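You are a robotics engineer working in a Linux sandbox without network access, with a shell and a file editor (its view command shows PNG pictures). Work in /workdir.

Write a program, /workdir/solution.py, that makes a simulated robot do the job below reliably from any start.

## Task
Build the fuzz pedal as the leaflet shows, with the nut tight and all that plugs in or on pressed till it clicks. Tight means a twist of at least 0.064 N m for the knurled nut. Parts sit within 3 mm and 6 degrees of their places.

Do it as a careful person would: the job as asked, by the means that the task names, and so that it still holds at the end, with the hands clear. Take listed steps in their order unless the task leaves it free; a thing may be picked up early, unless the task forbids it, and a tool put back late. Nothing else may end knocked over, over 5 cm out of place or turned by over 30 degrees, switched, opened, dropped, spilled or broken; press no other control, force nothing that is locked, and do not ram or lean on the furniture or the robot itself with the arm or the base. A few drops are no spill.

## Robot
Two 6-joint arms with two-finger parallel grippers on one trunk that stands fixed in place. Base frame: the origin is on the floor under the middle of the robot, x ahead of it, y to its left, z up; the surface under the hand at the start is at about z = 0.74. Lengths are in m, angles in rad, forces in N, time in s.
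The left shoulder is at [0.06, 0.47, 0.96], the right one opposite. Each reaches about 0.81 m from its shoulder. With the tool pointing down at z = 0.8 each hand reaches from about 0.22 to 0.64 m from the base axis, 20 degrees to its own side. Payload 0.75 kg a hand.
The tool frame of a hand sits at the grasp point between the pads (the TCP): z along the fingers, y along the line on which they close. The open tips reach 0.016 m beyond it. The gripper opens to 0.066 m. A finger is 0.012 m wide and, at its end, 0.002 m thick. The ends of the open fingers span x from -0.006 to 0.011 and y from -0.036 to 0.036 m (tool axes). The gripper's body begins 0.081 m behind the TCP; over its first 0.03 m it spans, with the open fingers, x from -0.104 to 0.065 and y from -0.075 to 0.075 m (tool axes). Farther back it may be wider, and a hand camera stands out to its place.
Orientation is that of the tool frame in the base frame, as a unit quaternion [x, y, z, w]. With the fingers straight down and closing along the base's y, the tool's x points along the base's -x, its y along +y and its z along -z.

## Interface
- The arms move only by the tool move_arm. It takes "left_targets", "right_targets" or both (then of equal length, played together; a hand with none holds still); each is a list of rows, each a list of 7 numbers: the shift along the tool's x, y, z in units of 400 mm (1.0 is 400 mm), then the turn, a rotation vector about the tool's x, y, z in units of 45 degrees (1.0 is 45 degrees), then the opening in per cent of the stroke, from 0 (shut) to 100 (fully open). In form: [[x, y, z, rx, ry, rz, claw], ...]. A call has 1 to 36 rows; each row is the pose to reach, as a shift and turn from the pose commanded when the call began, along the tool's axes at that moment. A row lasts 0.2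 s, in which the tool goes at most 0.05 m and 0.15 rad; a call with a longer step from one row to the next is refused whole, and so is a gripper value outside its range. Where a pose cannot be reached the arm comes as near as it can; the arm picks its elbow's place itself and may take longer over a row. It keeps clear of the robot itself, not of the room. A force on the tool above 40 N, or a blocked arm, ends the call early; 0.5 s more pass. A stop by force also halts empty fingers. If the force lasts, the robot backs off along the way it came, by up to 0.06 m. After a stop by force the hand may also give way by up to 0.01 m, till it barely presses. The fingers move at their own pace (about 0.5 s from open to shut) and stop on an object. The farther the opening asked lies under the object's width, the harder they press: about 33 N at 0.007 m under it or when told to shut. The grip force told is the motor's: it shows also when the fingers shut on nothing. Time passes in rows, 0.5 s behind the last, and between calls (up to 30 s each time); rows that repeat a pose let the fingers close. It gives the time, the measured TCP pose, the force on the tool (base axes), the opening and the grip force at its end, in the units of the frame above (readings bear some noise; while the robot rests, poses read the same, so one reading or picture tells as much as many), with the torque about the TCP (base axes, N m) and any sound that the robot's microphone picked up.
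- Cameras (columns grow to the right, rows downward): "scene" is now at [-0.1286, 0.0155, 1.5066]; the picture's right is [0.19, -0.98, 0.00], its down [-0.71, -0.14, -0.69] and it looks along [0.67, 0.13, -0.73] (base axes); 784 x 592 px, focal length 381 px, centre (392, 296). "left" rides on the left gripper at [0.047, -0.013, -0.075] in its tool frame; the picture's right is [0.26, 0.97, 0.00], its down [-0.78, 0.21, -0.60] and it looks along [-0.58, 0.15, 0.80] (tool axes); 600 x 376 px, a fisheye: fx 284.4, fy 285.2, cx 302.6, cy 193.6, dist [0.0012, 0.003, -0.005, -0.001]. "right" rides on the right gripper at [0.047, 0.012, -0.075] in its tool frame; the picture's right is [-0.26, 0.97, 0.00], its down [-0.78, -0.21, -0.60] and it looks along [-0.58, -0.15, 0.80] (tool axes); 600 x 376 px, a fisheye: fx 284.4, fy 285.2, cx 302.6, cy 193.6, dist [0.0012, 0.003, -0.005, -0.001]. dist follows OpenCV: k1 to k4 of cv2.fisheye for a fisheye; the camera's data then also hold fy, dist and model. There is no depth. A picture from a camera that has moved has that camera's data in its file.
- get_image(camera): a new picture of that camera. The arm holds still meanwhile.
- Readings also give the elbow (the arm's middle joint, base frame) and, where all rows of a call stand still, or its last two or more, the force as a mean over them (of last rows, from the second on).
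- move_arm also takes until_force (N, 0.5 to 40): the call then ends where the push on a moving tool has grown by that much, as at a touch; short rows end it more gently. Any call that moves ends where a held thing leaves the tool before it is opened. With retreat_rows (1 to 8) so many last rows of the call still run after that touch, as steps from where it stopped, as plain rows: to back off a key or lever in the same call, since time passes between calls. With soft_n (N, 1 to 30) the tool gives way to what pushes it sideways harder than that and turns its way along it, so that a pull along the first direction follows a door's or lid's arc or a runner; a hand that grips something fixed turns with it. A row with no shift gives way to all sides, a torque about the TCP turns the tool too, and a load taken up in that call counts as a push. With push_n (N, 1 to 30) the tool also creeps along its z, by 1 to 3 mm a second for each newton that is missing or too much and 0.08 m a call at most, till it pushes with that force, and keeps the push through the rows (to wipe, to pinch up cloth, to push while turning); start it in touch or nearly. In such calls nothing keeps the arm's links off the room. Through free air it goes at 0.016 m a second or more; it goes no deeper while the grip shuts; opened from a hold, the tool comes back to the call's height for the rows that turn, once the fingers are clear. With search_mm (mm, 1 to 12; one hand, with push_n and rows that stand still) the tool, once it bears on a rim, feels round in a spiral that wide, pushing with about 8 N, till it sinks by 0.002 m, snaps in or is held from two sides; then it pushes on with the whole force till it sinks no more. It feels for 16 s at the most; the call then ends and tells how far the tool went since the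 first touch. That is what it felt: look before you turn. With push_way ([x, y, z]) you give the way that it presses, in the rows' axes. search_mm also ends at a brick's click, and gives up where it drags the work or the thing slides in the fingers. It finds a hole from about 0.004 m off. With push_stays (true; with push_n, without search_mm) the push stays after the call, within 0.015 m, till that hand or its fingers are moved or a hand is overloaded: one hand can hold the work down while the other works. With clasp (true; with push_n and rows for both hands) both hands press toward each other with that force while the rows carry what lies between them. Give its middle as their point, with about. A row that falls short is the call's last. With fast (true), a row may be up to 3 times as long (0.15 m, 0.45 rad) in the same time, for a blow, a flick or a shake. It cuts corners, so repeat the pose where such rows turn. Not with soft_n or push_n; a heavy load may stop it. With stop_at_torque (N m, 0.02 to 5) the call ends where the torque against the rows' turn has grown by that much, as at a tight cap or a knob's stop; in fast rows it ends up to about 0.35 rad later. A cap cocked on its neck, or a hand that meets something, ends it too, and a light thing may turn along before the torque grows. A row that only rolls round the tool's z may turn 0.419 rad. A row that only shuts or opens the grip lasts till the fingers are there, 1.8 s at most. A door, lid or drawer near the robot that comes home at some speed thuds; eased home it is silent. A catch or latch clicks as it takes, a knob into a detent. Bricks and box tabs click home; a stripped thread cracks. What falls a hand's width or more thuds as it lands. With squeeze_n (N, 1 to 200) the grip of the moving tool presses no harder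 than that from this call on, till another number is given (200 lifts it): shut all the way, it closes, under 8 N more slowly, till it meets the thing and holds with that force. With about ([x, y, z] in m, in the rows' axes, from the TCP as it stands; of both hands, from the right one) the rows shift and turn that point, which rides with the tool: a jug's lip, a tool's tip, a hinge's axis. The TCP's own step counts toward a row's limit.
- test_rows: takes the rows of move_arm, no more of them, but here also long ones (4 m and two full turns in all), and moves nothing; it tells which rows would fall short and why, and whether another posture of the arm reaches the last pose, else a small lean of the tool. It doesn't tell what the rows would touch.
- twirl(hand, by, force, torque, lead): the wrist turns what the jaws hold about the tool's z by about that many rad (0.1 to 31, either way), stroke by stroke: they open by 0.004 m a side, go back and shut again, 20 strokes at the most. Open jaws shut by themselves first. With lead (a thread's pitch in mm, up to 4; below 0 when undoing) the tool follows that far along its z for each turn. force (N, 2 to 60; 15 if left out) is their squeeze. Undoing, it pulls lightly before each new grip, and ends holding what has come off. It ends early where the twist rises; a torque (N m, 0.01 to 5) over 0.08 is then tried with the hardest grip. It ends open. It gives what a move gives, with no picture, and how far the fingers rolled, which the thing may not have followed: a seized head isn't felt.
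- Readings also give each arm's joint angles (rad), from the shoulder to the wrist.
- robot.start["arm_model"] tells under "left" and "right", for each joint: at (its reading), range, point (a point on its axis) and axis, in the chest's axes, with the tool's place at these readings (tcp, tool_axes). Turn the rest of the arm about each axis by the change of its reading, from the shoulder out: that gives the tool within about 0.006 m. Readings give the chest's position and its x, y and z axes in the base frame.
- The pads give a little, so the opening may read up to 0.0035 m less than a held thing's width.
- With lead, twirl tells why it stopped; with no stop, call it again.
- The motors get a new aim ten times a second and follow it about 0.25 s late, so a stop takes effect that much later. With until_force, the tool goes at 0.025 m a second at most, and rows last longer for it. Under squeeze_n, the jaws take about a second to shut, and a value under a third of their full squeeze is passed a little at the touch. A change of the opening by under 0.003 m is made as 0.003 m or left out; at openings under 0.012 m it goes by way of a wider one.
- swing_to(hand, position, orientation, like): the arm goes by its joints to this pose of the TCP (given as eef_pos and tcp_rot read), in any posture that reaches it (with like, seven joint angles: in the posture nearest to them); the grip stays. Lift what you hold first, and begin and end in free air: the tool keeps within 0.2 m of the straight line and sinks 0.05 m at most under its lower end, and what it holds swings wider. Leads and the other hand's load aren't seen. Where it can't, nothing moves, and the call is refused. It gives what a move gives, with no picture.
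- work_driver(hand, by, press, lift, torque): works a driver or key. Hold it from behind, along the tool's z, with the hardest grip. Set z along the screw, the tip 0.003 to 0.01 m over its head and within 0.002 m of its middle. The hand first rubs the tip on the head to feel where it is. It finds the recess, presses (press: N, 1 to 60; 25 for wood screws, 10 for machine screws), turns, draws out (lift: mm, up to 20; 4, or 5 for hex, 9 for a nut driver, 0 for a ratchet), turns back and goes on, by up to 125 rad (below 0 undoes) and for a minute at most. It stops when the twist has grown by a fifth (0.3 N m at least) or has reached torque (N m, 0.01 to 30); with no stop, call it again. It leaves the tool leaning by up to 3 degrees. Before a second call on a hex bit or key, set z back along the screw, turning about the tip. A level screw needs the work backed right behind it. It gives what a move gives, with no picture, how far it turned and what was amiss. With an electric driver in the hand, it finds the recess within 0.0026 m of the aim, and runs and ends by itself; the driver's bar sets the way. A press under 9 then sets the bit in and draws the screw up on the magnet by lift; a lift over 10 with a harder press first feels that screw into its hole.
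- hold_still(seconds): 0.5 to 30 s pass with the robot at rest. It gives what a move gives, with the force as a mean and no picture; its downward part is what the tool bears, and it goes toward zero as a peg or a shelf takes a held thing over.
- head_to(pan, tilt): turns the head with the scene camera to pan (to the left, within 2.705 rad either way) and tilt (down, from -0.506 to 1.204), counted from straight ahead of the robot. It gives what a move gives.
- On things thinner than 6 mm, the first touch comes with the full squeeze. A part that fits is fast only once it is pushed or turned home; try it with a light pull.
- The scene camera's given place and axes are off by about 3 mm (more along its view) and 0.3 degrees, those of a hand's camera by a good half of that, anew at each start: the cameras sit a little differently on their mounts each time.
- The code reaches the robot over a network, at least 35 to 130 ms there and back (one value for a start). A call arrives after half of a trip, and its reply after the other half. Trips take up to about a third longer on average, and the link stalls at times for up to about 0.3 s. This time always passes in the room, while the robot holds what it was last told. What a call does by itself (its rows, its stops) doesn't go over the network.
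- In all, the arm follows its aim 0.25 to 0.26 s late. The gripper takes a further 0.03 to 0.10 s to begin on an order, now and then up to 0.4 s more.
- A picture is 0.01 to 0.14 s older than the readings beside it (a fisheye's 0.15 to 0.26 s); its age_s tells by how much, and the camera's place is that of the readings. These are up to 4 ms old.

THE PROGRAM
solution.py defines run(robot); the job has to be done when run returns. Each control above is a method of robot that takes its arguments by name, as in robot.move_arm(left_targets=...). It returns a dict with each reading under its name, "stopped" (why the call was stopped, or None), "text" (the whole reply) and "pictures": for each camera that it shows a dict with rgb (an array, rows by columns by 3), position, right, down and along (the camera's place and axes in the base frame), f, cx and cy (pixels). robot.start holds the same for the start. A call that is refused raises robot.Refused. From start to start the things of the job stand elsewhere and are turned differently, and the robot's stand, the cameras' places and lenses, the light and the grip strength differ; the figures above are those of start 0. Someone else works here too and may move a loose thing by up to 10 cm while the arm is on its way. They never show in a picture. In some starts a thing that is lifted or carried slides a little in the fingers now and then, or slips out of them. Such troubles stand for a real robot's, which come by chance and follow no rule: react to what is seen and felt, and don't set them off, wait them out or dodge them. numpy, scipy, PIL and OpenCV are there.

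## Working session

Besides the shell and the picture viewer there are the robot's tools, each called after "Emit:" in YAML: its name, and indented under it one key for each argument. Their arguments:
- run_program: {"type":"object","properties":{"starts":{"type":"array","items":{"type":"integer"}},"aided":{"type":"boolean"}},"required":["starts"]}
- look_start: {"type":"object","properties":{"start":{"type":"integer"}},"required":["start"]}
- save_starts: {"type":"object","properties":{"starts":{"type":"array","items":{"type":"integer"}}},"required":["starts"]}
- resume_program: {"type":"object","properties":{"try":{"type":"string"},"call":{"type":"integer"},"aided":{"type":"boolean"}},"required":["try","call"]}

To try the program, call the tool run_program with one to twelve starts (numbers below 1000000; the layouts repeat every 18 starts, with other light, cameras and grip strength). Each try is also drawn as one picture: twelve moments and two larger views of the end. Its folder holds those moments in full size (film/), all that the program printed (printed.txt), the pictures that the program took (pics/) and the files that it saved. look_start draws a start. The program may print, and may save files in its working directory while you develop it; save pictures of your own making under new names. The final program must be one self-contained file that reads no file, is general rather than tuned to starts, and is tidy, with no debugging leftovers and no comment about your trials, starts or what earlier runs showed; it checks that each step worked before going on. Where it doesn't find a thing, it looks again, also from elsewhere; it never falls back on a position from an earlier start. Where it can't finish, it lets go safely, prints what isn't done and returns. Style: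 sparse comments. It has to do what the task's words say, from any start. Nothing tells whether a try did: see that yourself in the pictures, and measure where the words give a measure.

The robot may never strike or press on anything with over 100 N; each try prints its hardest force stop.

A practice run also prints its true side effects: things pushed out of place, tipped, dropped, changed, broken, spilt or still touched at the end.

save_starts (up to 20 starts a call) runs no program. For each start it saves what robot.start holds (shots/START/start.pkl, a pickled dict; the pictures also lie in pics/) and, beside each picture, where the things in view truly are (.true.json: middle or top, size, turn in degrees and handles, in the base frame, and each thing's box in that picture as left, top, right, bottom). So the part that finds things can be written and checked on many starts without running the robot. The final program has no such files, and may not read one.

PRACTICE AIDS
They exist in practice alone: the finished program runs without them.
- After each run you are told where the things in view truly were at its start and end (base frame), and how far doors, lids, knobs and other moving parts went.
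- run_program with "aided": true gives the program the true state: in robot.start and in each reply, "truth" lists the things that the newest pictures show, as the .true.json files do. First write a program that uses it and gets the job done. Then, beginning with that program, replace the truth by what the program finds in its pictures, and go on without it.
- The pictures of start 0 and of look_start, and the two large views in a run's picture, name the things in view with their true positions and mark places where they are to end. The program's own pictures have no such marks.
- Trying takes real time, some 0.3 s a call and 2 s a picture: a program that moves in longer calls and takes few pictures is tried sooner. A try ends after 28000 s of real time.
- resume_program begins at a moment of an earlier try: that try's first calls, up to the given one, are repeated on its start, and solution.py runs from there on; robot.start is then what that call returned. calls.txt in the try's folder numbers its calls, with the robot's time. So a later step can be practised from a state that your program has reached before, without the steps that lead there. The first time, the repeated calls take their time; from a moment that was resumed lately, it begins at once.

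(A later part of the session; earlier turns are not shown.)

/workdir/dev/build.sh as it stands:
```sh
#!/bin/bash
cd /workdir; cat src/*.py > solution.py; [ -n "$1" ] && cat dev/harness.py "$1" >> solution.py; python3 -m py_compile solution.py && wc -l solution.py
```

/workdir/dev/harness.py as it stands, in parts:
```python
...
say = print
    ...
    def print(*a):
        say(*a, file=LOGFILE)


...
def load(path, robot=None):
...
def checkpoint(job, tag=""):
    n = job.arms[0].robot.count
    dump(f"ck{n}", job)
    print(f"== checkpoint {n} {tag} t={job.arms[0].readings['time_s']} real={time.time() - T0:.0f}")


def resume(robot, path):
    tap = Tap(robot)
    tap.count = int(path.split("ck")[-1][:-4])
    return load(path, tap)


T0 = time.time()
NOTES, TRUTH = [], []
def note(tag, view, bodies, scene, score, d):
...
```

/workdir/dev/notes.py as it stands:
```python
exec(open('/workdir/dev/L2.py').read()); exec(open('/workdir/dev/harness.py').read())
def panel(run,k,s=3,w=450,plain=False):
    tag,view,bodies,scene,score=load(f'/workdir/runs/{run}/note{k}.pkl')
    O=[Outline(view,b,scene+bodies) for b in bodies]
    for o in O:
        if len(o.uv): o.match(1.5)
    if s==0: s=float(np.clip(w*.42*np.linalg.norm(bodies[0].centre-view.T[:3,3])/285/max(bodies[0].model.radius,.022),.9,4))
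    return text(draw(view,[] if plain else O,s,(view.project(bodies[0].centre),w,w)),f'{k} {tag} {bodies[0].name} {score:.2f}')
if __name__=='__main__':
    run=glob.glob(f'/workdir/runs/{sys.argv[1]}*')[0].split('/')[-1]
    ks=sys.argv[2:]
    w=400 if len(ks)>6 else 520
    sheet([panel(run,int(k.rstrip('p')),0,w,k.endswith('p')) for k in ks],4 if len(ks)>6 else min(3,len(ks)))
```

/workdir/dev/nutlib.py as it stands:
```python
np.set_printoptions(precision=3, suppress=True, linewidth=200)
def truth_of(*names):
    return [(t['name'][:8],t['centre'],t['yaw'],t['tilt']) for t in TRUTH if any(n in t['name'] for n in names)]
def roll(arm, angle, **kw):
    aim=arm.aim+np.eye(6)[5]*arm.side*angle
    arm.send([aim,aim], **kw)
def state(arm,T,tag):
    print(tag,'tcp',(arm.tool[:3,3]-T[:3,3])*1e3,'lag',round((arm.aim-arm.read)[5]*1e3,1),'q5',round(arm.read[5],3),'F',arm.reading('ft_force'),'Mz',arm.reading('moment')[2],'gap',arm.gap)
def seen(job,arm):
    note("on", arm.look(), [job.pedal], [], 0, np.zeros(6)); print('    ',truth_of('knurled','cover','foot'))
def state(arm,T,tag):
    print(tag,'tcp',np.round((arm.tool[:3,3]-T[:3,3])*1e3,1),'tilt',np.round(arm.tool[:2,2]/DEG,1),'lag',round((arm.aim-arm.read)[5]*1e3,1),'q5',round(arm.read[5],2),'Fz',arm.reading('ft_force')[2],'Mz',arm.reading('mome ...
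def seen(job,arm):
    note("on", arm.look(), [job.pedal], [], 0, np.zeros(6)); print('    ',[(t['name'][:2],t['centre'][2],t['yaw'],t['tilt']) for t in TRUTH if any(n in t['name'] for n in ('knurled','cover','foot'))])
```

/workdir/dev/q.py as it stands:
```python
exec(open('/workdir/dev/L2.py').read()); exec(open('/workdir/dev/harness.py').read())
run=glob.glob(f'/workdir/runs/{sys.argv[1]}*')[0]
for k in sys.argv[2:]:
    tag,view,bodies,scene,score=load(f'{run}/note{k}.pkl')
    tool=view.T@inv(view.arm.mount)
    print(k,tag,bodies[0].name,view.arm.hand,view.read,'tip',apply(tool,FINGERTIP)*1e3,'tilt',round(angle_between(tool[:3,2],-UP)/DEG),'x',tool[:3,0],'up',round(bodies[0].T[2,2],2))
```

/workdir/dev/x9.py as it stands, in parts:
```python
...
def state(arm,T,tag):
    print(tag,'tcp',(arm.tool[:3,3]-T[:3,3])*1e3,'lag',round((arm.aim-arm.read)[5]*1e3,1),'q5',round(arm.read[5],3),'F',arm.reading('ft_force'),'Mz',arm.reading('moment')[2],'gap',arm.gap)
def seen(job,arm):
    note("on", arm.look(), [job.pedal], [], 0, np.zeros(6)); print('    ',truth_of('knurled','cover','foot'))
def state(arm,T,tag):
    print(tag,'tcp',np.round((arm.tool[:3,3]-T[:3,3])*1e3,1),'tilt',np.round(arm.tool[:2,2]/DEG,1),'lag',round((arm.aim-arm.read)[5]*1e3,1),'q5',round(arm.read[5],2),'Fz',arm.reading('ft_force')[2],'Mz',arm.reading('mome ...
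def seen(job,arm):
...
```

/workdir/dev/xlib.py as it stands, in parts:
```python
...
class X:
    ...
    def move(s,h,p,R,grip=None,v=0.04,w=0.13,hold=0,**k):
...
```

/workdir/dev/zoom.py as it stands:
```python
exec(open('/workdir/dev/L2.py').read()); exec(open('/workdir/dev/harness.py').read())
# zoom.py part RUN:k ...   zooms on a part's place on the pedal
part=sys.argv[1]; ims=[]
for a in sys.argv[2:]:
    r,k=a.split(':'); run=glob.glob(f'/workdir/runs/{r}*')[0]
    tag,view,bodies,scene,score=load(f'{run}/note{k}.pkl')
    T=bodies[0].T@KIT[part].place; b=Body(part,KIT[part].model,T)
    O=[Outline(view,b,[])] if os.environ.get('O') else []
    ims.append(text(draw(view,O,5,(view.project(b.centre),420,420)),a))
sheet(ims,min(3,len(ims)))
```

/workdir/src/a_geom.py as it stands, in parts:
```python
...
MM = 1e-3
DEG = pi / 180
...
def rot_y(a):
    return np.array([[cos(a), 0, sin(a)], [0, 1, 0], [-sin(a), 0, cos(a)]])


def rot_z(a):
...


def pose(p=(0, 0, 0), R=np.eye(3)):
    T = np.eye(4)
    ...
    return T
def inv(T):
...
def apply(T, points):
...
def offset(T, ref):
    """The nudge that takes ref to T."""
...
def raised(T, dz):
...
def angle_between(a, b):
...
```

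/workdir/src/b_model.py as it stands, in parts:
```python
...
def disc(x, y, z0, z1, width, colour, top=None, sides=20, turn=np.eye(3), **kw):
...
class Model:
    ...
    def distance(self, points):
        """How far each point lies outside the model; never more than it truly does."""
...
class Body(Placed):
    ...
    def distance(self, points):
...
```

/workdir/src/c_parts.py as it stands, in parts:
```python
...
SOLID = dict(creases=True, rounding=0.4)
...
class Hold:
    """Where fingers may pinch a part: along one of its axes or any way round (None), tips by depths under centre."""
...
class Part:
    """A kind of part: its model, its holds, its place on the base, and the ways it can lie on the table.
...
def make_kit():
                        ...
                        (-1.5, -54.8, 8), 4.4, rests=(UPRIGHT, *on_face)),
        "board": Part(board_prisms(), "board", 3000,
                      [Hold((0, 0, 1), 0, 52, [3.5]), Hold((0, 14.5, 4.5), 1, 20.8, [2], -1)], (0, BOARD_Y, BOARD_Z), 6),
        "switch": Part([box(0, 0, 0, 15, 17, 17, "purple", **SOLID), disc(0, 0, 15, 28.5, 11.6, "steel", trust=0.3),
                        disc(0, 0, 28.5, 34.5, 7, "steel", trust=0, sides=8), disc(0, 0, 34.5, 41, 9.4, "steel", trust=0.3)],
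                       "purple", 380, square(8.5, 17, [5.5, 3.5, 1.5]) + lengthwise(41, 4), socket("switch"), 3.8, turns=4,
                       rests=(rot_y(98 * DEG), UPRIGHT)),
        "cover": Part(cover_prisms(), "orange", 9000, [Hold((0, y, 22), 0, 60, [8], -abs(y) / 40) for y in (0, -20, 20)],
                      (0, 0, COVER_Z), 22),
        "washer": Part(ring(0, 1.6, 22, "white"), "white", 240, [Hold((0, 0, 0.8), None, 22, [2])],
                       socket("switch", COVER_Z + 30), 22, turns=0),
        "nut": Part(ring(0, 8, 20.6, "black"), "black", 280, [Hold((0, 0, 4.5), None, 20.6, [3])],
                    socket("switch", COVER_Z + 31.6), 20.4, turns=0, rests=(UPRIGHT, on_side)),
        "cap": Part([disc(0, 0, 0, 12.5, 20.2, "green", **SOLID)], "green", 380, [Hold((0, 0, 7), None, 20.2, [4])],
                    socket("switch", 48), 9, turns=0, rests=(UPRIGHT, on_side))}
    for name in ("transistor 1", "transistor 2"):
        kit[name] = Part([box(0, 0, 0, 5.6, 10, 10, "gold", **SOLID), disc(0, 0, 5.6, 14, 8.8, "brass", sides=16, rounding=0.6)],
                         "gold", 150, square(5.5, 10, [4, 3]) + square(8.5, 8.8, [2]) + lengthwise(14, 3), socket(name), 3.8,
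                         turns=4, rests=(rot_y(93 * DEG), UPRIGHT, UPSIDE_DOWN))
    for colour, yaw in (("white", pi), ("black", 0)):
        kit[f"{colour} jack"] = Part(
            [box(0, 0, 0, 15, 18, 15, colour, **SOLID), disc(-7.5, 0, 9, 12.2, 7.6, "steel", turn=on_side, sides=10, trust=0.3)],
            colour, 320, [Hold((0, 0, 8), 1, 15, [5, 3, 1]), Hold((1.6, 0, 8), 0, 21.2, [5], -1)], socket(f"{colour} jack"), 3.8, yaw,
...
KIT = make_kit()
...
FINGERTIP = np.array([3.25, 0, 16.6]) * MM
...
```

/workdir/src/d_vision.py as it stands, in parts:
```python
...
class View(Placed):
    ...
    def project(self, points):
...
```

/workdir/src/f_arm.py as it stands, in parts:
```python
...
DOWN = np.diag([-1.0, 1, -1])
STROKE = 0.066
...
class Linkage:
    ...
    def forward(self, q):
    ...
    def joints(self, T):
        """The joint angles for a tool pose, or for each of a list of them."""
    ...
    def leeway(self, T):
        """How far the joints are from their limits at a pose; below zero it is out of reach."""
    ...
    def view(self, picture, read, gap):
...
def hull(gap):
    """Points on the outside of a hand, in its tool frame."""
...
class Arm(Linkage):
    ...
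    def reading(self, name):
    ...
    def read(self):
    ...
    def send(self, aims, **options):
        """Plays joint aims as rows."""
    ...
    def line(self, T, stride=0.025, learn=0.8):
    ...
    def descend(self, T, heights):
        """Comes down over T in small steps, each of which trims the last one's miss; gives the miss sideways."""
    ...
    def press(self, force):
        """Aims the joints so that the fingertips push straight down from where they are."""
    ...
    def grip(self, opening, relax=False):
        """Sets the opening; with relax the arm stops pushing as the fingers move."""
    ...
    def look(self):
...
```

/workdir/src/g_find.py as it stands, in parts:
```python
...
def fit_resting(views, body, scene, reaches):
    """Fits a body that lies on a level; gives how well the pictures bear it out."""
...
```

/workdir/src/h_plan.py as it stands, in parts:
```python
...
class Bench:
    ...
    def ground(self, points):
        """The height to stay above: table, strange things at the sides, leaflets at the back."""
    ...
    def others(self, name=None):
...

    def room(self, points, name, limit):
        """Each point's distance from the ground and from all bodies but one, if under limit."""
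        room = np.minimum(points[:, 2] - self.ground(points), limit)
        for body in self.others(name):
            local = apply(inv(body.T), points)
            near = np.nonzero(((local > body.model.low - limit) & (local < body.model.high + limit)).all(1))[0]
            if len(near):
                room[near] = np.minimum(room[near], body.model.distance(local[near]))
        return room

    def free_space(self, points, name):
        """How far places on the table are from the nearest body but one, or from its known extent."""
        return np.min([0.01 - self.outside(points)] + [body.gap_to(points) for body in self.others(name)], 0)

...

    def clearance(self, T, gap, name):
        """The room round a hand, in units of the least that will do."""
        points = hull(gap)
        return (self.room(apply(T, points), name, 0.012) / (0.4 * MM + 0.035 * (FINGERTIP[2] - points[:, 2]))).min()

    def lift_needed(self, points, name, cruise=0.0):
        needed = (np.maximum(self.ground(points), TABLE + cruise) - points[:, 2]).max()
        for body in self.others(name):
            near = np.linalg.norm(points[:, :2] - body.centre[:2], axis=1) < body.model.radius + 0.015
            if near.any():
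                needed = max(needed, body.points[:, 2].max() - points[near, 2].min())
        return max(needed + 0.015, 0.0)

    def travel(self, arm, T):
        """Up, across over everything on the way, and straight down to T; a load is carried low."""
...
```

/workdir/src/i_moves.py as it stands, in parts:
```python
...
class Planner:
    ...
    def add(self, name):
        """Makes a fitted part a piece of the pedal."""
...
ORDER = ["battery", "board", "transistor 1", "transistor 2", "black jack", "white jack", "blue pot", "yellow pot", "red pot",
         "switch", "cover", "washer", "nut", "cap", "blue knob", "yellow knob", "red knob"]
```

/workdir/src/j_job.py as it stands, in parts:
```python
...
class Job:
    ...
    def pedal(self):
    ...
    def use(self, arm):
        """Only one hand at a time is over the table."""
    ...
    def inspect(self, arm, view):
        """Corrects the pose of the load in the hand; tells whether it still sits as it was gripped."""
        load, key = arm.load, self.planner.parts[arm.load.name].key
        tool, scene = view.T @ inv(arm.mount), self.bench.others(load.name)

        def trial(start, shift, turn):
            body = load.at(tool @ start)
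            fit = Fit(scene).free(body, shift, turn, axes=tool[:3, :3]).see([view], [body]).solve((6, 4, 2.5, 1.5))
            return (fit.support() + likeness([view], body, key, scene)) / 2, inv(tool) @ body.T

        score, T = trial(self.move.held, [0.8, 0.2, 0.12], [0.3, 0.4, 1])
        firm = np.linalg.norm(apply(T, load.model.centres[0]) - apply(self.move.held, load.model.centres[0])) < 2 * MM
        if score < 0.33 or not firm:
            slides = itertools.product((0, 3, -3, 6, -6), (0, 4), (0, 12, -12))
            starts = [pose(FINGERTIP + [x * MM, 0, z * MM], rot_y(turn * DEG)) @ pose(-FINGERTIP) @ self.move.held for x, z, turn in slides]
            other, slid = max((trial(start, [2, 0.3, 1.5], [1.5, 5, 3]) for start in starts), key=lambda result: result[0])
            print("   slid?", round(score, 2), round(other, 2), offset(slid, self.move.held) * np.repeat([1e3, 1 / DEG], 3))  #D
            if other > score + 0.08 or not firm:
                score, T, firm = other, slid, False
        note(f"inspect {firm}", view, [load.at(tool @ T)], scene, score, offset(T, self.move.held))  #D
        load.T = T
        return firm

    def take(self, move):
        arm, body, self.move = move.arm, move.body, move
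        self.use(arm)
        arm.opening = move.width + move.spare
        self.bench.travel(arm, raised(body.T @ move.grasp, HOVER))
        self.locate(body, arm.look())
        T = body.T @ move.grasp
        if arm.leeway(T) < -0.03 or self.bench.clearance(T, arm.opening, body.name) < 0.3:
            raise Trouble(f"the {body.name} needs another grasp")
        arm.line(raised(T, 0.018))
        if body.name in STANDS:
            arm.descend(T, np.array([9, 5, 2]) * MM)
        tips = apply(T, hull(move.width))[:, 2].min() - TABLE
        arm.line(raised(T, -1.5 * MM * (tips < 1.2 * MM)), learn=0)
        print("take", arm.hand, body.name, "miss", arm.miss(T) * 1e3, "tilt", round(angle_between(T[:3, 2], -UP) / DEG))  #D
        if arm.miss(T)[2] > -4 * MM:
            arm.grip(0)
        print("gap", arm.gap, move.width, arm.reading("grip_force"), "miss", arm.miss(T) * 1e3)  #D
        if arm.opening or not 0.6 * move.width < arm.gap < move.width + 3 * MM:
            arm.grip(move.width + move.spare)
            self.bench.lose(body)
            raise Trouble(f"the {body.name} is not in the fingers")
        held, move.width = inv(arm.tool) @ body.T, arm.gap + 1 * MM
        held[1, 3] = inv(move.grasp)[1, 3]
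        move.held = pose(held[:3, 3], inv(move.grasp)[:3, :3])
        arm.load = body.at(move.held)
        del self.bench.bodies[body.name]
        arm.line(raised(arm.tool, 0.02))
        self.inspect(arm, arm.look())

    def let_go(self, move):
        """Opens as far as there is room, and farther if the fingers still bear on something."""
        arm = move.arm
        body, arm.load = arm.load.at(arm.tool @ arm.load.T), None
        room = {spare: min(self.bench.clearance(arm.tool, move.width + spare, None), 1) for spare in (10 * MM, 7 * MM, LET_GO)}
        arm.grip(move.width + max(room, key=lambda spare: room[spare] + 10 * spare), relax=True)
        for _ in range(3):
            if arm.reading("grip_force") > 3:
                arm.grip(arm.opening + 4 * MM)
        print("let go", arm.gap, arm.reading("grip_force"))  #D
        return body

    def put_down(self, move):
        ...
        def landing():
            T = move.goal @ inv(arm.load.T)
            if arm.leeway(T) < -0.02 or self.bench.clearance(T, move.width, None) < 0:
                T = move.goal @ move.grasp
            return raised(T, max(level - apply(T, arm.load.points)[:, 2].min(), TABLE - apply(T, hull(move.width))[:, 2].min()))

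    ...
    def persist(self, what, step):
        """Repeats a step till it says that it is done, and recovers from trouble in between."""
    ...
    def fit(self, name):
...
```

View /workdir/pics/m.png

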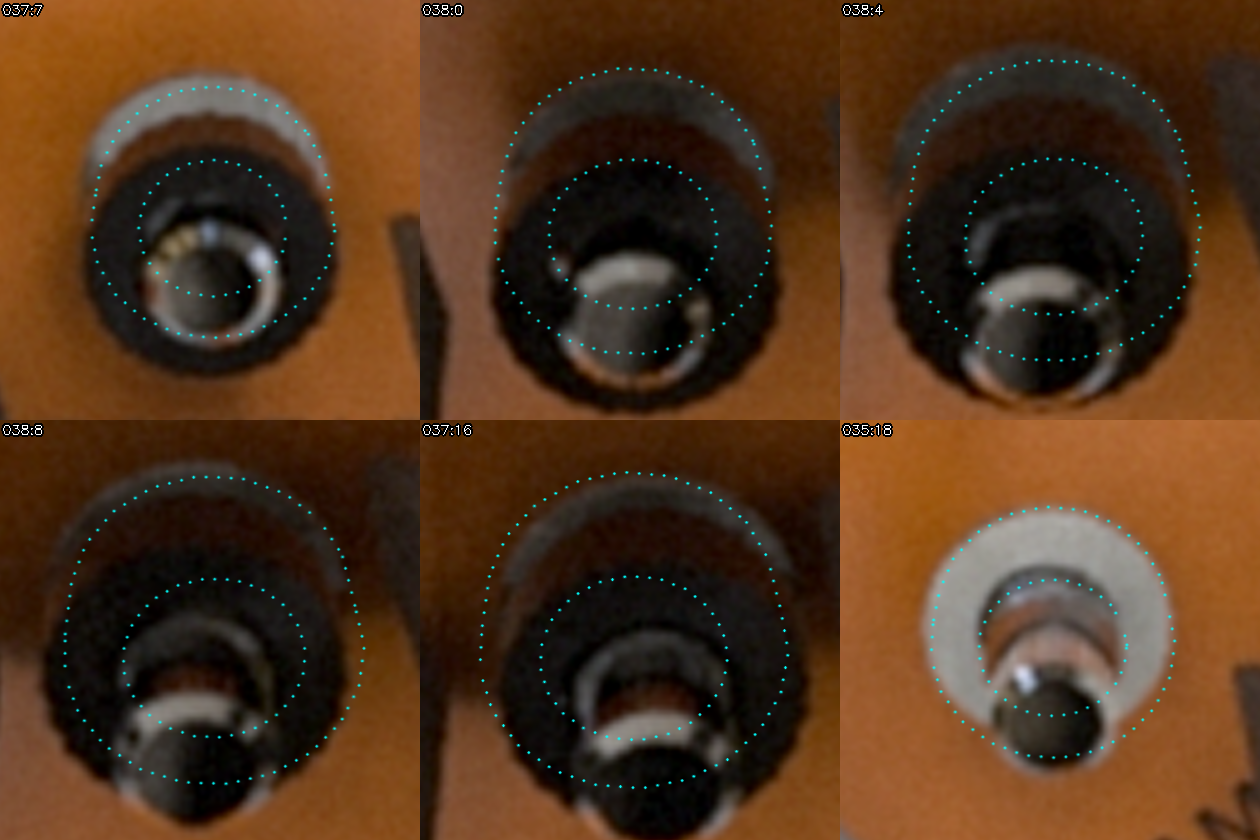

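```bash
cd /workdir && cat >> dev/nutlib.py <<'E'
def side_view(job,arm,tag):
    axis=apply(job.pedal.T,KIT['nut'].place[:3,3])
    for yaw in (90,-90,0,180):
        R=job.pedal.T[:3,:3]@rot_z(yaw*DEG+pi/2)@DOWN
        T=pose(axis+R@[0.075,-0.012,-0.012],R)
        if arm.leeway(T)>0 and job.bench.clearance(T,0.066,None)>1: break
    arm.opening=STROKE; job.bench.travel(arm,T); seen(job,arm)
E
cat dev/nutlib.py > dev/x9.py; cat >> dev/x9.py <<'E'
def run(robot):
    job=resume(robot,'/workdir/runs/038_start14/ck722.pkl'); arm=job.active
    arm.line(raised(arm.tool,0.03),learn=0)
    side_view(job,arm,'a')
    turn=np.eye(6)[5]*arm.side
    for i,(h,n) in enumerate([(5,3),(5,12),(5,12),(5,12)]):
        axis=apply(job.pedal.T,KIT['nut'].place[:3,3])
        q=arm.joints(pose(axis,DOWN)); q[5]=-0.8*arm.side
        R=arm.forward(q)[:3,:3]
        arm.opening=0.03; job.bench.travel(arm,pose(axis-R@[0.003,0,0.0466],R))
        v=arm.look(); s=fit_resting([v],job.pedal,[],(6,4,2.5,1.5))
        axis=apply(job.pedal.T,KIT['nut'].place[:3,3]); T=pose(axis-R@[0.003,0,0.0166],R)
        arm.line(raised(T,h*MM+0.012))
        arm.descend(T,(np.array([8,5,2,0])+h)*MM); state(arm,T,'down'); print('   nut in tool',apply(inv(arm.tool),axis)*1e3, s)
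        arm.opening=0; arm.send([arm.aim]*2,squeeze_n=200); state(arm,T,'grip')
        arm.press(6); state(arm,T,'press')
        base=arm.aim; q0=arm.read+arm.offsets; T0=arm.tool; over=0; angle=0
        centre=apply(T0,[0.003,0,0.0166])
        while angle<0.5*pi-.01:
            angle+=0.02 if over else 0.5*pi/n
            P=pose(centre,rot_z(-angle))@pose(-centre)@T0
            a=base+arm.joints(raised(P,-angle/2/pi*0.00075))-q0
            arm.send([a,a]); state(arm,P,'  roll')
            if over or arm.reading('moment')[2]>0.2: over+=1
            if over>6: break
        arm.lean=np.zeros(6); arm.send([arm.read+arm.droop*[1,1,1,1,1,0]]*2)
        arm.grip(0.030); state(arm,T,'open')
        arm.line(raised(arm.tool,0.03),learn=0); seen(job,arm)
        if over: break
    side_view(job,arm,'b')
    checkpoint(job,'stroke')
E
dev/build.sh dev/x9.py
```

```text
2011 solution.py
```

Emit:
resume_program:
  try: "038_start14"
  call: 722
  aided: true

```text
start 14: the program ran to its end; ended at 1240 s after 47 calls; force stops 0; side effects: none; picture: runs/041_start14/film.png
truly, at the start (base frame, m): pedal base middle [0.448, -0.029, 0.75], turned -95.0 degrees; pedal cover middle [0.45, -0.141, 0.755], turned -92.0 degrees; switch washer middle [0.509, -0.262, 0.754], turned -95.0 degrees; circuit board middle [0.476, 0.102, 0.756], turned -90.0 degrees; pedal battery middle [0.286, 0.044, 0.748], turned -92.0 degrees; transistor middle [0.531, 0.194, 0.745], turned 131.0 degrees; transistor middle [0.61, 0.267, 0.745], turned 57.0 degrees; white jack socket middle [0.515, 0.037, 0.747], turned -37.0 degrees; black jack socket middle [0.577, -0.106, 0.747], turned -117.0 degrees; red potentiometer middle [0.33, 0.216, 0.748], turned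 -110.0 degrees; yellow potentiometer middle [0.349, 0.061, 0.748], turned 174.0 degrees; blue potentiometer middle [0.38, 0.16, 0.748], turned -167.0 degrees; foot switch middle [0.337, -0.152, 0.748], turned -78.0 degrees; knurled nut middle [0.341, -0.257, 0.744], turned 126.0 degrees; red knob middle [0.453, -0.27, 0.748], turned -64.0 degrees; yellow knob middle [0.356, -0.205, 0.748], turned -82.0 degrees
truly, at the end (base frame, m): pedal base middle [0.426, -0.074, 0.75], turned 67.0 degrees; pedal cover middle [0.426, -0.074, 0.76], turned 67.0 degrees; switch washer middle [0.447, -0.083, 0.776], turned -153.0 degrees; white jack socket middle [0.414, -0.086, 0.764], turned 68.0 degrees; red potentiometer middle [0.371, -0.065, 0.773], turned -114.0 degrees; foot switch middle [0.446, -0.083, 0.778], turned 66.0 degrees; knurled nut middle [0.446, -0.083, 0.783], turned -145.0 degrees; red knob middle [0.453, -0.27, 0.748], turned -64.0 degrees; yellow knob middle [0.356, -0.205, 0.748], turned -82.0 degrees; blue knob middle [0.594, 0.069, 0.748], turned 138.0 degrees; switch topper middle [0.274, -0.199, 0.746], turned -34.0 degrees; thumb nut middle [0.424, 0.602, 0.906], turned -90.0 degrees; washer rest middle [0.509, -0.262, 0.746], turned -95.0 degrees; guard cage middle [0.424, 0.67, 0.857], turned -90.0 degrees; valve shield middle [0.424, 0.67, 0.838], turned -90.0 degrees; scrap tray middle [0.377, 0.442, 0.755], turned -90.0 degrees
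```

```bash
cd /workdir && grep -v -E "note|slid" runs/041_start14/log.txt | sed 's/gap.*//; s/tilt \[[^]]*\] //' | cut -c1-190 | head -120; grep -c note runs/041_start14/log.txt
```

```text
     [('pe', 0.76, 67.0, 0), ('fo', 0.778, 68.0, 0), ('kn', 0.784, -11.0, 0)]
down tcp [ 0.7 -0.6  5.7] lag 6.8 q5 -0.78 Fz 1.3 Mz 0.06 
   nut in tool [ 2.532  0.79  22.303] 0.6163001501280553
grip tcp [-0.1 -0.4  5.5] lag 2.2 q5 -0.78 Fz 2.5 Mz 0.0 
press tcp [-0.5 -0.1  5. ] lag 1.8 q5 -0.78 Fz 7.9 Mz -0.01 
  roll tcp [-0.1 -0.4 -0.3] lag 12.0 q5 -0.26 Fz 9.4 Mz 0.09 
  roll tcp [-0.7 -0.2 -0.3] lag 8.2 q5 0.26 Fz 8.9 Mz 0.07 
  roll tcp [-0.6  0.2 -0.4] lag 5.7 q5 0.78 Fz 8.4 Mz 0.09 
open tcp [ 1.3 -2.9  6.1] lag 0.2 q5 0.78 Fz -1.0 Mz -0.01 
     [('pe', 0.76, 67.0, 0), ('fo', 0.778, 66.0, 0), ('kn', 0.783, -105.0, 0)]
down tcp [ 0.7 -0.2  4.5] lag 4.1 q5 -0.78 Fz 1.3 Mz 0.03 
   nut in tool [ 2.746  0.63  21.054] 0.6167168056783098
grip tcp [ 0.4 -0.2  4.2] lag 3.7 q5 -0.78 Fz 4.5 Mz -0.02 
press tcp [ 0.2 -0.3  3.9] lag 0.3 q5 -0.78 Fz 9.0 Mz -0.04 
  roll tcp [-0.3 -0.1  0. ] lag 2.4 q5 -0.66 Fz 7.8 Mz 0.06 
  roll tcp [-0.5  0.  -0.2] lag 9.9 q5 -0.53 Fz 11.8 Mz 0.07 
  roll tcp [-0.7 -0.4 -0.1] lag 4.0 q5 -0.4 Fz 8.3 Mz 0.15 
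  roll tcp [-0.8 -0.2 -0.4] lag 9.0 q5 -0.27 Fz 8.3 Mz 0.18 
  roll tcp [-0.9 -0.2 -0.5] lag 7.7 q5 -0.14 Fz 8.4 Mz 0.13 
  roll tcp [-0.8 -0.2 -0.9] lag 4.3 q5 -0.01 Fz 8.0 Mz 0.08 
  roll tcp [-1.1 -0.2 -1.4] lag 10.2 q5 0.12 Fz 6.8 Mz 0.21 
  roll tcp [-1.3 -0.1 -1.5] lag 8.1 q5 0.14 Fz 9.3 Mz 0.18 
  roll tcp [-1.3 -0.  -1.5] lag 7.0 q5 0.16 Fz 7.6 Mz 0.17 
  roll tcp [-1.4 -0.  -1.5] lag 13.5 q5 0.18 Fz 7.5 Mz 0.16 
  roll tcp [-1.3  0.  -1.6] lag 8.1 q5 0.2 Fz 9.1 Mz 0.18 
  roll tcp [-1.2  0.1 -1.6] lag 8.3 q5 0.22 Fz 11.0 Mz 0.16 
  roll tcp [-1.2  0.2 -1.8] lag 9.2 q5 0.24 Fz 11.0 Mz 0.21 
open tcp [ 1.7 -1.3  2.6] lag -0.7 q5 0.24 Fz -0.4 Mz -0.02 
     [('pe', 0.76, 67.0, 0), ('fo', 0.778, 66.0, 0), ('kn', 0.783, -145.0, 0)]
     [('pe', 0.76, 67.0, 0), ('fo', 0.778, 66.0, 0), ('kn', 0.783, -145.0, 0)]
== checkpoint 769 stroke t=1239.5 real=29
4
```

```bash
cd /workdir && export OMP_NUM_THREADS=1 && python3 dev/zoom.py nut 041:0 041:2 041:3 && cp pics/m.png /tmp/m1.png && O=1 python3 dev/zoom.py nut 041:0 041:2 041:3 && python3 -c "
import cv2,numpy as np; cv2.imwrite('pics/m.png',np.vstack([cv2.imread('/tmp/m1.png'),cv2.imread('pics/m.png')]))"
```

```text
(no output)
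```

View /workdir/pics/m.png

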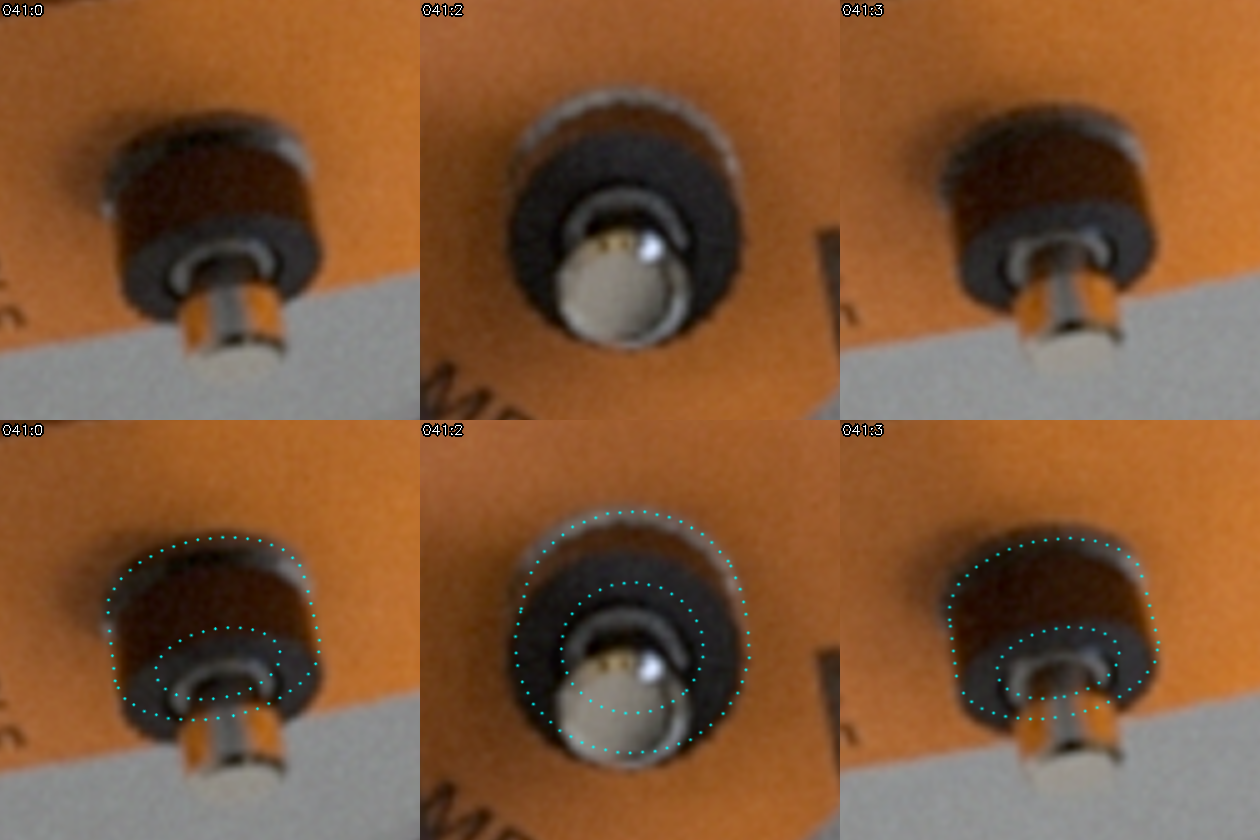

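```bash
cd /workdir && sed -i 's/return (fit.support() + likeness(\[view\], body, key, scene)) \/ 2, inv(tool) @ body.T/return max(fit.support() - 0.1, (fit.support() + likeness([view], body, key, scene)) \/ 2), inv(tool) @ body.T/' src/j_job.py && sed -i 's/(0, 0, COVER_Z), 22),/(0, 0, COVER_Z), 26),/; s/socket("switch", COVER_Z + 31.6), 20.4, turns=0/socket("switch", COVER_Z + 32.5), 19.5, turns=0/' src/c_parts.py && cat dev/nutlib.py > dev/x9.py; cat >> dev/x9.py <<'E'
np.set_printoptions(precision=2)
TRIES=2
def run(robot):
    job=resume(robot,'/workdir/runs/041_start14/ck769.pkl'); job.planner.add('nut')
    try:
        for name in ORDER[-4:]:
            print('=====',name)
            job.persist(f"fitting the {name}", lambda: job.fit(name))
            print([(t['name'],t['foot_top_z'],t['yaw'],t['tilt']) for t in TRUTH if any(n in t['name'] for n in ('topper',name,'foot','cover'))])
            checkpoint(job,name)
    except Stuck as e:
        say("STUCK", e)
    side_view(job,job.active,'')
    job.use(None)
E
dev/build.sh dev/x9.py
```

```text
1994 solution.py
```

Emit:
resume_program:
  try: "041_start14"
  call: 769
  aided: true

```text
start 14: the program ran to its end; ended at 1281 s after 21 calls; force stops 0; side effects: none; picture: runs/042_start14/film.png
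truly, at the start (base frame, m): pedal base middle [0.448, -0.029, 0.75], turned -95.0 degrees; pedal cover middle [0.45, -0.141, 0.755], turned -92.0 degrees; switch washer middle [0.509, -0.262, 0.754], turned -95.0 degrees; circuit board middle [0.476, 0.102, 0.756], turned -90.0 degrees; pedal battery middle [0.286, 0.044, 0.748], turned -92.0 degrees; transistor middle [0.531, 0.194, 0.745], turned 131.0 degrees; transistor middle [0.61, 0.267, 0.745], turned 57.0 degrees; white jack socket middle [0.515, 0.037, 0.747], turned -37.0 degrees; black jack socket middle [0.577, -0.106, 0.747], turned -117.0 degrees; red potentiometer middle [0.33, 0.216, 0.748], turned -110.0 degrees; yellow potentiometer middle [0.349, 0.061, 0.748], turned 174.0 degrees; blue potentiometer middle [0.38, 0.16, 0.748], turned -167.0 degrees; foot switch middle [0.337, -0.152, 0.748], turned -78.0 degrees; knurled nut middle [0.341, -0.257, 0.744], turned 126.0 degrees; red knob middle [0.453, -0.27, 0.748], turned -64.0 degrees; yellow knob middle [0.356, -0.205, 0.748], turned -82.0 degrees
truly, at the end (base frame, m): pedal base middle [0.426, -0.074, 0.75], turned 67.0 degrees; pedal cover middle [0.426, -0.074, 0.76], turned 67.0 degrees; foot switch middle [0.446, -0.083, 0.778], turned 66.0 degrees; knurled nut middle [0.446, -0.083, 0.783], turned -145.0 degrees; red knob middle [0.453, -0.27, 0.748], turned -64.0 degrees; yellow knob middle [0.356, -0.205, 0.748], turned -82.0 degrees; blue knob middle [0.594, 0.069, 0.748], turned 138.0 degrees; switch topper middle [0.276, -0.199, 0.746], turned -34.0 degrees; thumb nut middle [0.424, 0.602, 0.906], turned -90.0 degrees; black block middle [0.409, -0.463, 0.795], turned -90.0 degrees; red block middle [0.337, -0.535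, 0.783], turned -86.0 degrees; guard cage middle [0.424, 0.67, 0.857], turned -90.0 degrees; teal block middle [0.409, -0.535, 0.77], turned -94.0 degrees; valve shield middle [0.424, 0.67, 0.838], turned -90.0 degrees; red block middle [0.481, -0.463, 0.783], turned -92.0 degrees; yellow block middle [0.337, -0.463, 0.758], turned -89.0 degrees
STUCK fitting the cap keeps failing
```

```bash
cd /workdir && cut -c1-190 runs/042_start14/log.txt | head -120
```

```text
===== cap
  note 0 locate cap score 0.63 d [-0.63  0.8   0.04] [ 0.03 -0.42 -2.78]
take right cap miss [ 1.36 -0.22  0.25] tilt 0
gap 0.0207 0.0202 33.1 miss [1.79 0.1  1.34]
  note 1 inspect True cap score 0.56 d [ 0.04  0.43 -0.02] [0.09 0.39 0.25]
   slid? 0.32 0.41 [ 0.64  0.26  0.09 -0.11  6.06  1.27]
  note 2 inspect False cap score 0.41 d [0.64 0.26 0.09] [-0.11  6.06  1.27]
fitting the cap: the cap has slid in the fingers
  note 3 inspect True cap score 0.50 d [ 0.17  0.3  -0.05] [0.15 0.49 0.37]
put [-1.79 -0.23 -0.06] [-1.2 -3.4  4.5] tilt 1
let go 0.0316 0.1
  note 4 locate cap score 0.52 d [-0.23  0.65  0.06] [ 0.46 -0.4   2.22]
fitting the cap: the cap needs another grasp
  note 5 on base score 0.00 d [0. 0. 0.] [0. 0. 0.]
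     [('pe', 0.76, 67.0, 0), ('fo', 0.778, 66.0, 0), ('kn', 0.783, -145.0, 0)]
```

```bash
cd /workdir && export OMP_NUM_THREADS=1 && python3 dev/notes.py 042 0 1 2 0p 1p 2p && python3 dev/q.py 042 0 1 2 4
```

```text
0 locate cap right [ 0.91  0.31  2.11  0.03  0.7  -0.64] tip [ 272.6  -197.68  786.55] tilt 1 x [ 0.01 -1.   -0.  ] up 1.0
1 inspect True cap right [ 0.91  0.37  2.13  0.05  0.63 -0.59] tip [ 266.52 -200.24  760.86] tilt 0 x [-0.05 -1.    0.  ] up 1.0
2 inspect False cap right [0.77 0.81 1.1  0.03 1.22 1.21] tip [440.44 -90.18 803.9 ] tilt 1 x [-0.91  0.4   0.  ] up 0.99
4 locate cap right [0.89 0.3  2.13 0.04 0.68 2.22] tip [ 270.62 -200.15  782.59] tilt 0 x [-0.26  0.97  0.01] up 1.0
```

View /workdir/pics/m.png

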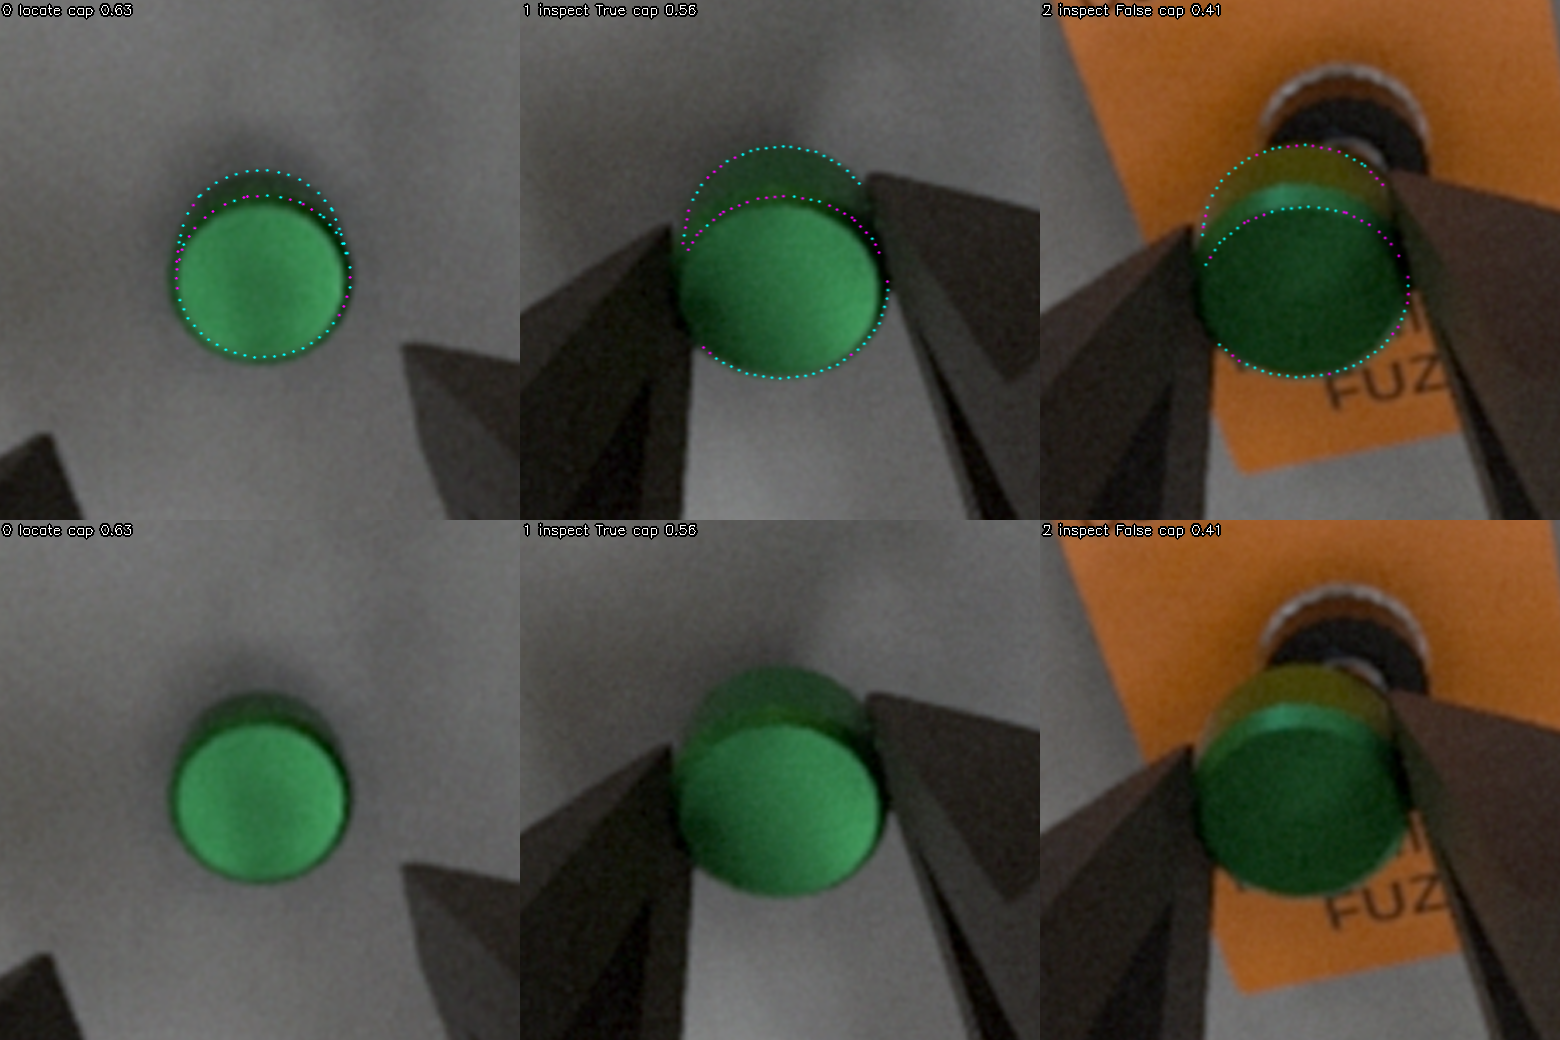

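```bash
cd /workdir && cat > dev/sub.py <<'E'
def sub(f,a,b,n=1):
    f='/workdir/src/'+[x for x in __import__('os').listdir('/workdir/src') if x.startswith(f)][0]
    s=open(f).read(); assert s.count(a)>=1,(f,a); open(f,'w').write(s.replace(a,b) if n==0 else s.replace(a,b,n))
def between(f,a,b,new):
    f='/workdir/src/'+[x for x in __import__('os').listdir('/workdir/src') if x.startswith(f)][0]
    s=open(f).read(); i=s.index(a); j=s.index(b,i+1) if b else len(s); open(f,'w').write(s[:i]+new+s[j:])
E
python3 - <<'E'
exec(open('/workdir/dev/sub.py').read())
sub('c','''"cap": Part([disc(0, 0, 0, 12.5, 20.2, "green", **SOLID)], "green", 380, [Hold((0, 0, 7), None, 20.2, [4])],
                    socket''','''"cap": Part([disc(0, 0, 0, 10.6, 21, "green"), disc(0, 0, 10.6, 12.1, 21, "green", top=18.8, creases=True)],
                    "green", 380, [Hold((0, 0, 7), None, 21, [4])], socket''')
between('h','    def room(self','    def free_space','''    def room(self, points, name, limit):
        """Each point's distance from all bodies but one, if under limit."""
        room = np.full(len(points), limit)
        for body in self.others(name):
            local = apply(inv(body.T), points)
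            near = np.nonzero(((local > body.model.low - limit) & (local < body.model.high + limit)).all(1))[0]
            if len(near):
                room[near] = np.minimum(room[near], body.model.distance(local[near]))
        return room

''')
between('h','    def clearance(self','    def lift_needed','''    def clearance(self, T, gap, name, ground=True):
        """The room round a hand, in units of the least that will do."""
        local = hull(gap)
        points = apply(T, local)
        room = self.room(points, name, 0.012)
        if ground:
            room = np.minimum(room, points[:, 2] - self.ground(points))
        return (room / (0.4 * MM + 0.035 * (FINGERTIP[2] - local[:, 2]))).min()

''')
sub('j','self.bench.clearance(T, arm.opening, body.name) < 0.3','self.bench.clearance(T, arm.opening, body.name, ground=False) < 0.3')
sub('j','self.bench.clearance(T, move.width, None) < 0:','self.bench.clearance(T, move.width, None, ground=False) < 0 or \\\n                    angle_between(T[:3, 2], (move.goal @ move.grasp)[:3, 2]) > 10 * DEG:')
sub('j','move.width + spare, None), 1)','move.width + spare, None, False), 1)')
between('j','        score, T = trial(self.move.held','        note(f"inspect','''        def strayed(T):
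            before, now = (view.project(apply(tool @ P, load.model.points)) for P in (self.move.held, T))
            return np.linalg.norm(now - before, axis=1).mean() > 6

        score, T = trial(self.move.held, [0.8, 0.2, 0.12], [0.3, 0.4, 1])
        firm = not strayed(T)
        if score < 0.33 or not firm:
            slides = itertools.product((0, 3, -3, 6, -6), (0, 4), (0, 12, -12))
            starts = [pose(FINGERTIP + [x * MM, 0, z * MM], rot_y(turn * DEG)) @ pose(-FINGERTIP) @ self.move.held for x, z, turn in slides]
            other, slid = max((trial(start, [2, 0.3, 1.5], [1.5, 5, 3]) for start in starts), key=lambda result: result[0])
            print("   slid?", round(score, 2), round(other, 2), offset(slid, self.move.held) * np.repeat([1e3, 1 / DEG], 3))  #D
            if other > score + 0.08 and strayed(slid) or not firm:
                score, T, firm = other, slid, False
''')
E
sed -i "s/job.planner.add('nut')/job.planner.add('nut'); job.planner.parts.update({k:v for k,v in KIT.items() if k!='base'})/" dev/x9.py; dev/build.sh dev/x9.py
```

```text
2003 solution.py
```

Emit:
resume_program:
  try: "041_start14"
  call: 769
  aided: true

```text
start 14: the program ran to its end; ended at 1516 s after 186 calls; force stops 0; side effects: none; picture: runs/043_start14/film.png
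truly, at the start (base frame, m): pedal base middle [0.448, -0.029, 0.75], turned -95.0 degrees; pedal cover middle [0.45, -0.141, 0.755], turned -92.0 degrees; switch washer middle [0.509, -0.262, 0.754], turned -95.0 degrees; circuit board middle [0.476, 0.102, 0.756], turned -90.0 degrees; pedal battery middle [0.286, 0.044, 0.748], turned -92.0 degrees; transistor middle [0.531, 0.194, 0.745], turned 131.0 degrees; transistor middle [0.61, 0.267, 0.745], turned 57.0 degrees; white jack socket middle [0.515, 0.037, 0.747], turned -37.0 degrees; black jack socket middle [0.577, -0.106, 0.747], turned -117.0 degrees; red potentiometer middle [0.33, 0.216, 0.748], turned -110.0 degrees; yellow potentiometer middle [0.349, 0.061, 0.748], turned 174.0 degrees; blue potentiometer middle [0.38, 0.16, 0.748], turned -167.0 degrees; foot switch middle [0.337, -0.152, 0.748], turned -78.0 degrees; knurled nut middle [0.341, -0.257, 0.744], turned 126.0 degrees; red knob middle [0.453, -0.27, 0.748], turned -64.0 degrees; yellow knob middle [0.356, -0.205, 0.748], turned -82.0 degrees
truly, at the end (base frame, m): pedal base middle [0.426, -0.074, 0.75], turned 67.0 degrees; pedal cover middle [0.427, -0.073, 0.76], turned 67.0 degrees; switch washer middle [0.447, -0.082, 0.776], turned -153.0 degrees; yellow potentiometer middle [0.382, -0.04, 0.774], turned -114.0 degrees; blue potentiometer middle [0.399, -0.062, 0.773], turned 67.0 degrees; foot switch middle [0.447, -0.083, 0.777], turned 67.0 degrees; knurled nut middle [0.447, -0.083, 0.782], turned -144.0 degrees; red knob middle [0.452, -0.272, 0.748], turned -69.0 degrees; yellow knob middle [0.373, -0.05, 0.784], turned 175.0 degrees; blue knob middle [0.399, -0.062, 0.785], turned 64.0 degrees; switch topper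 middle [0.447, -0.083, 0.797], turned -145.0 degrees; black block middle [0.409, -0.463, 0.795], turned -90.0 degrees; guard cage middle [0.424, 0.67, 0.857], turned -90.0 degrees; red block middle [0.337, -0.535, 0.783], turned -86.0 degrees; teal block middle [0.409, -0.535, 0.77], turned -94.0 degrees; valve shield middle [0.424, 0.67, 0.838], turned -90.0 degrees
STUCK fitting the red knob keeps failing
```

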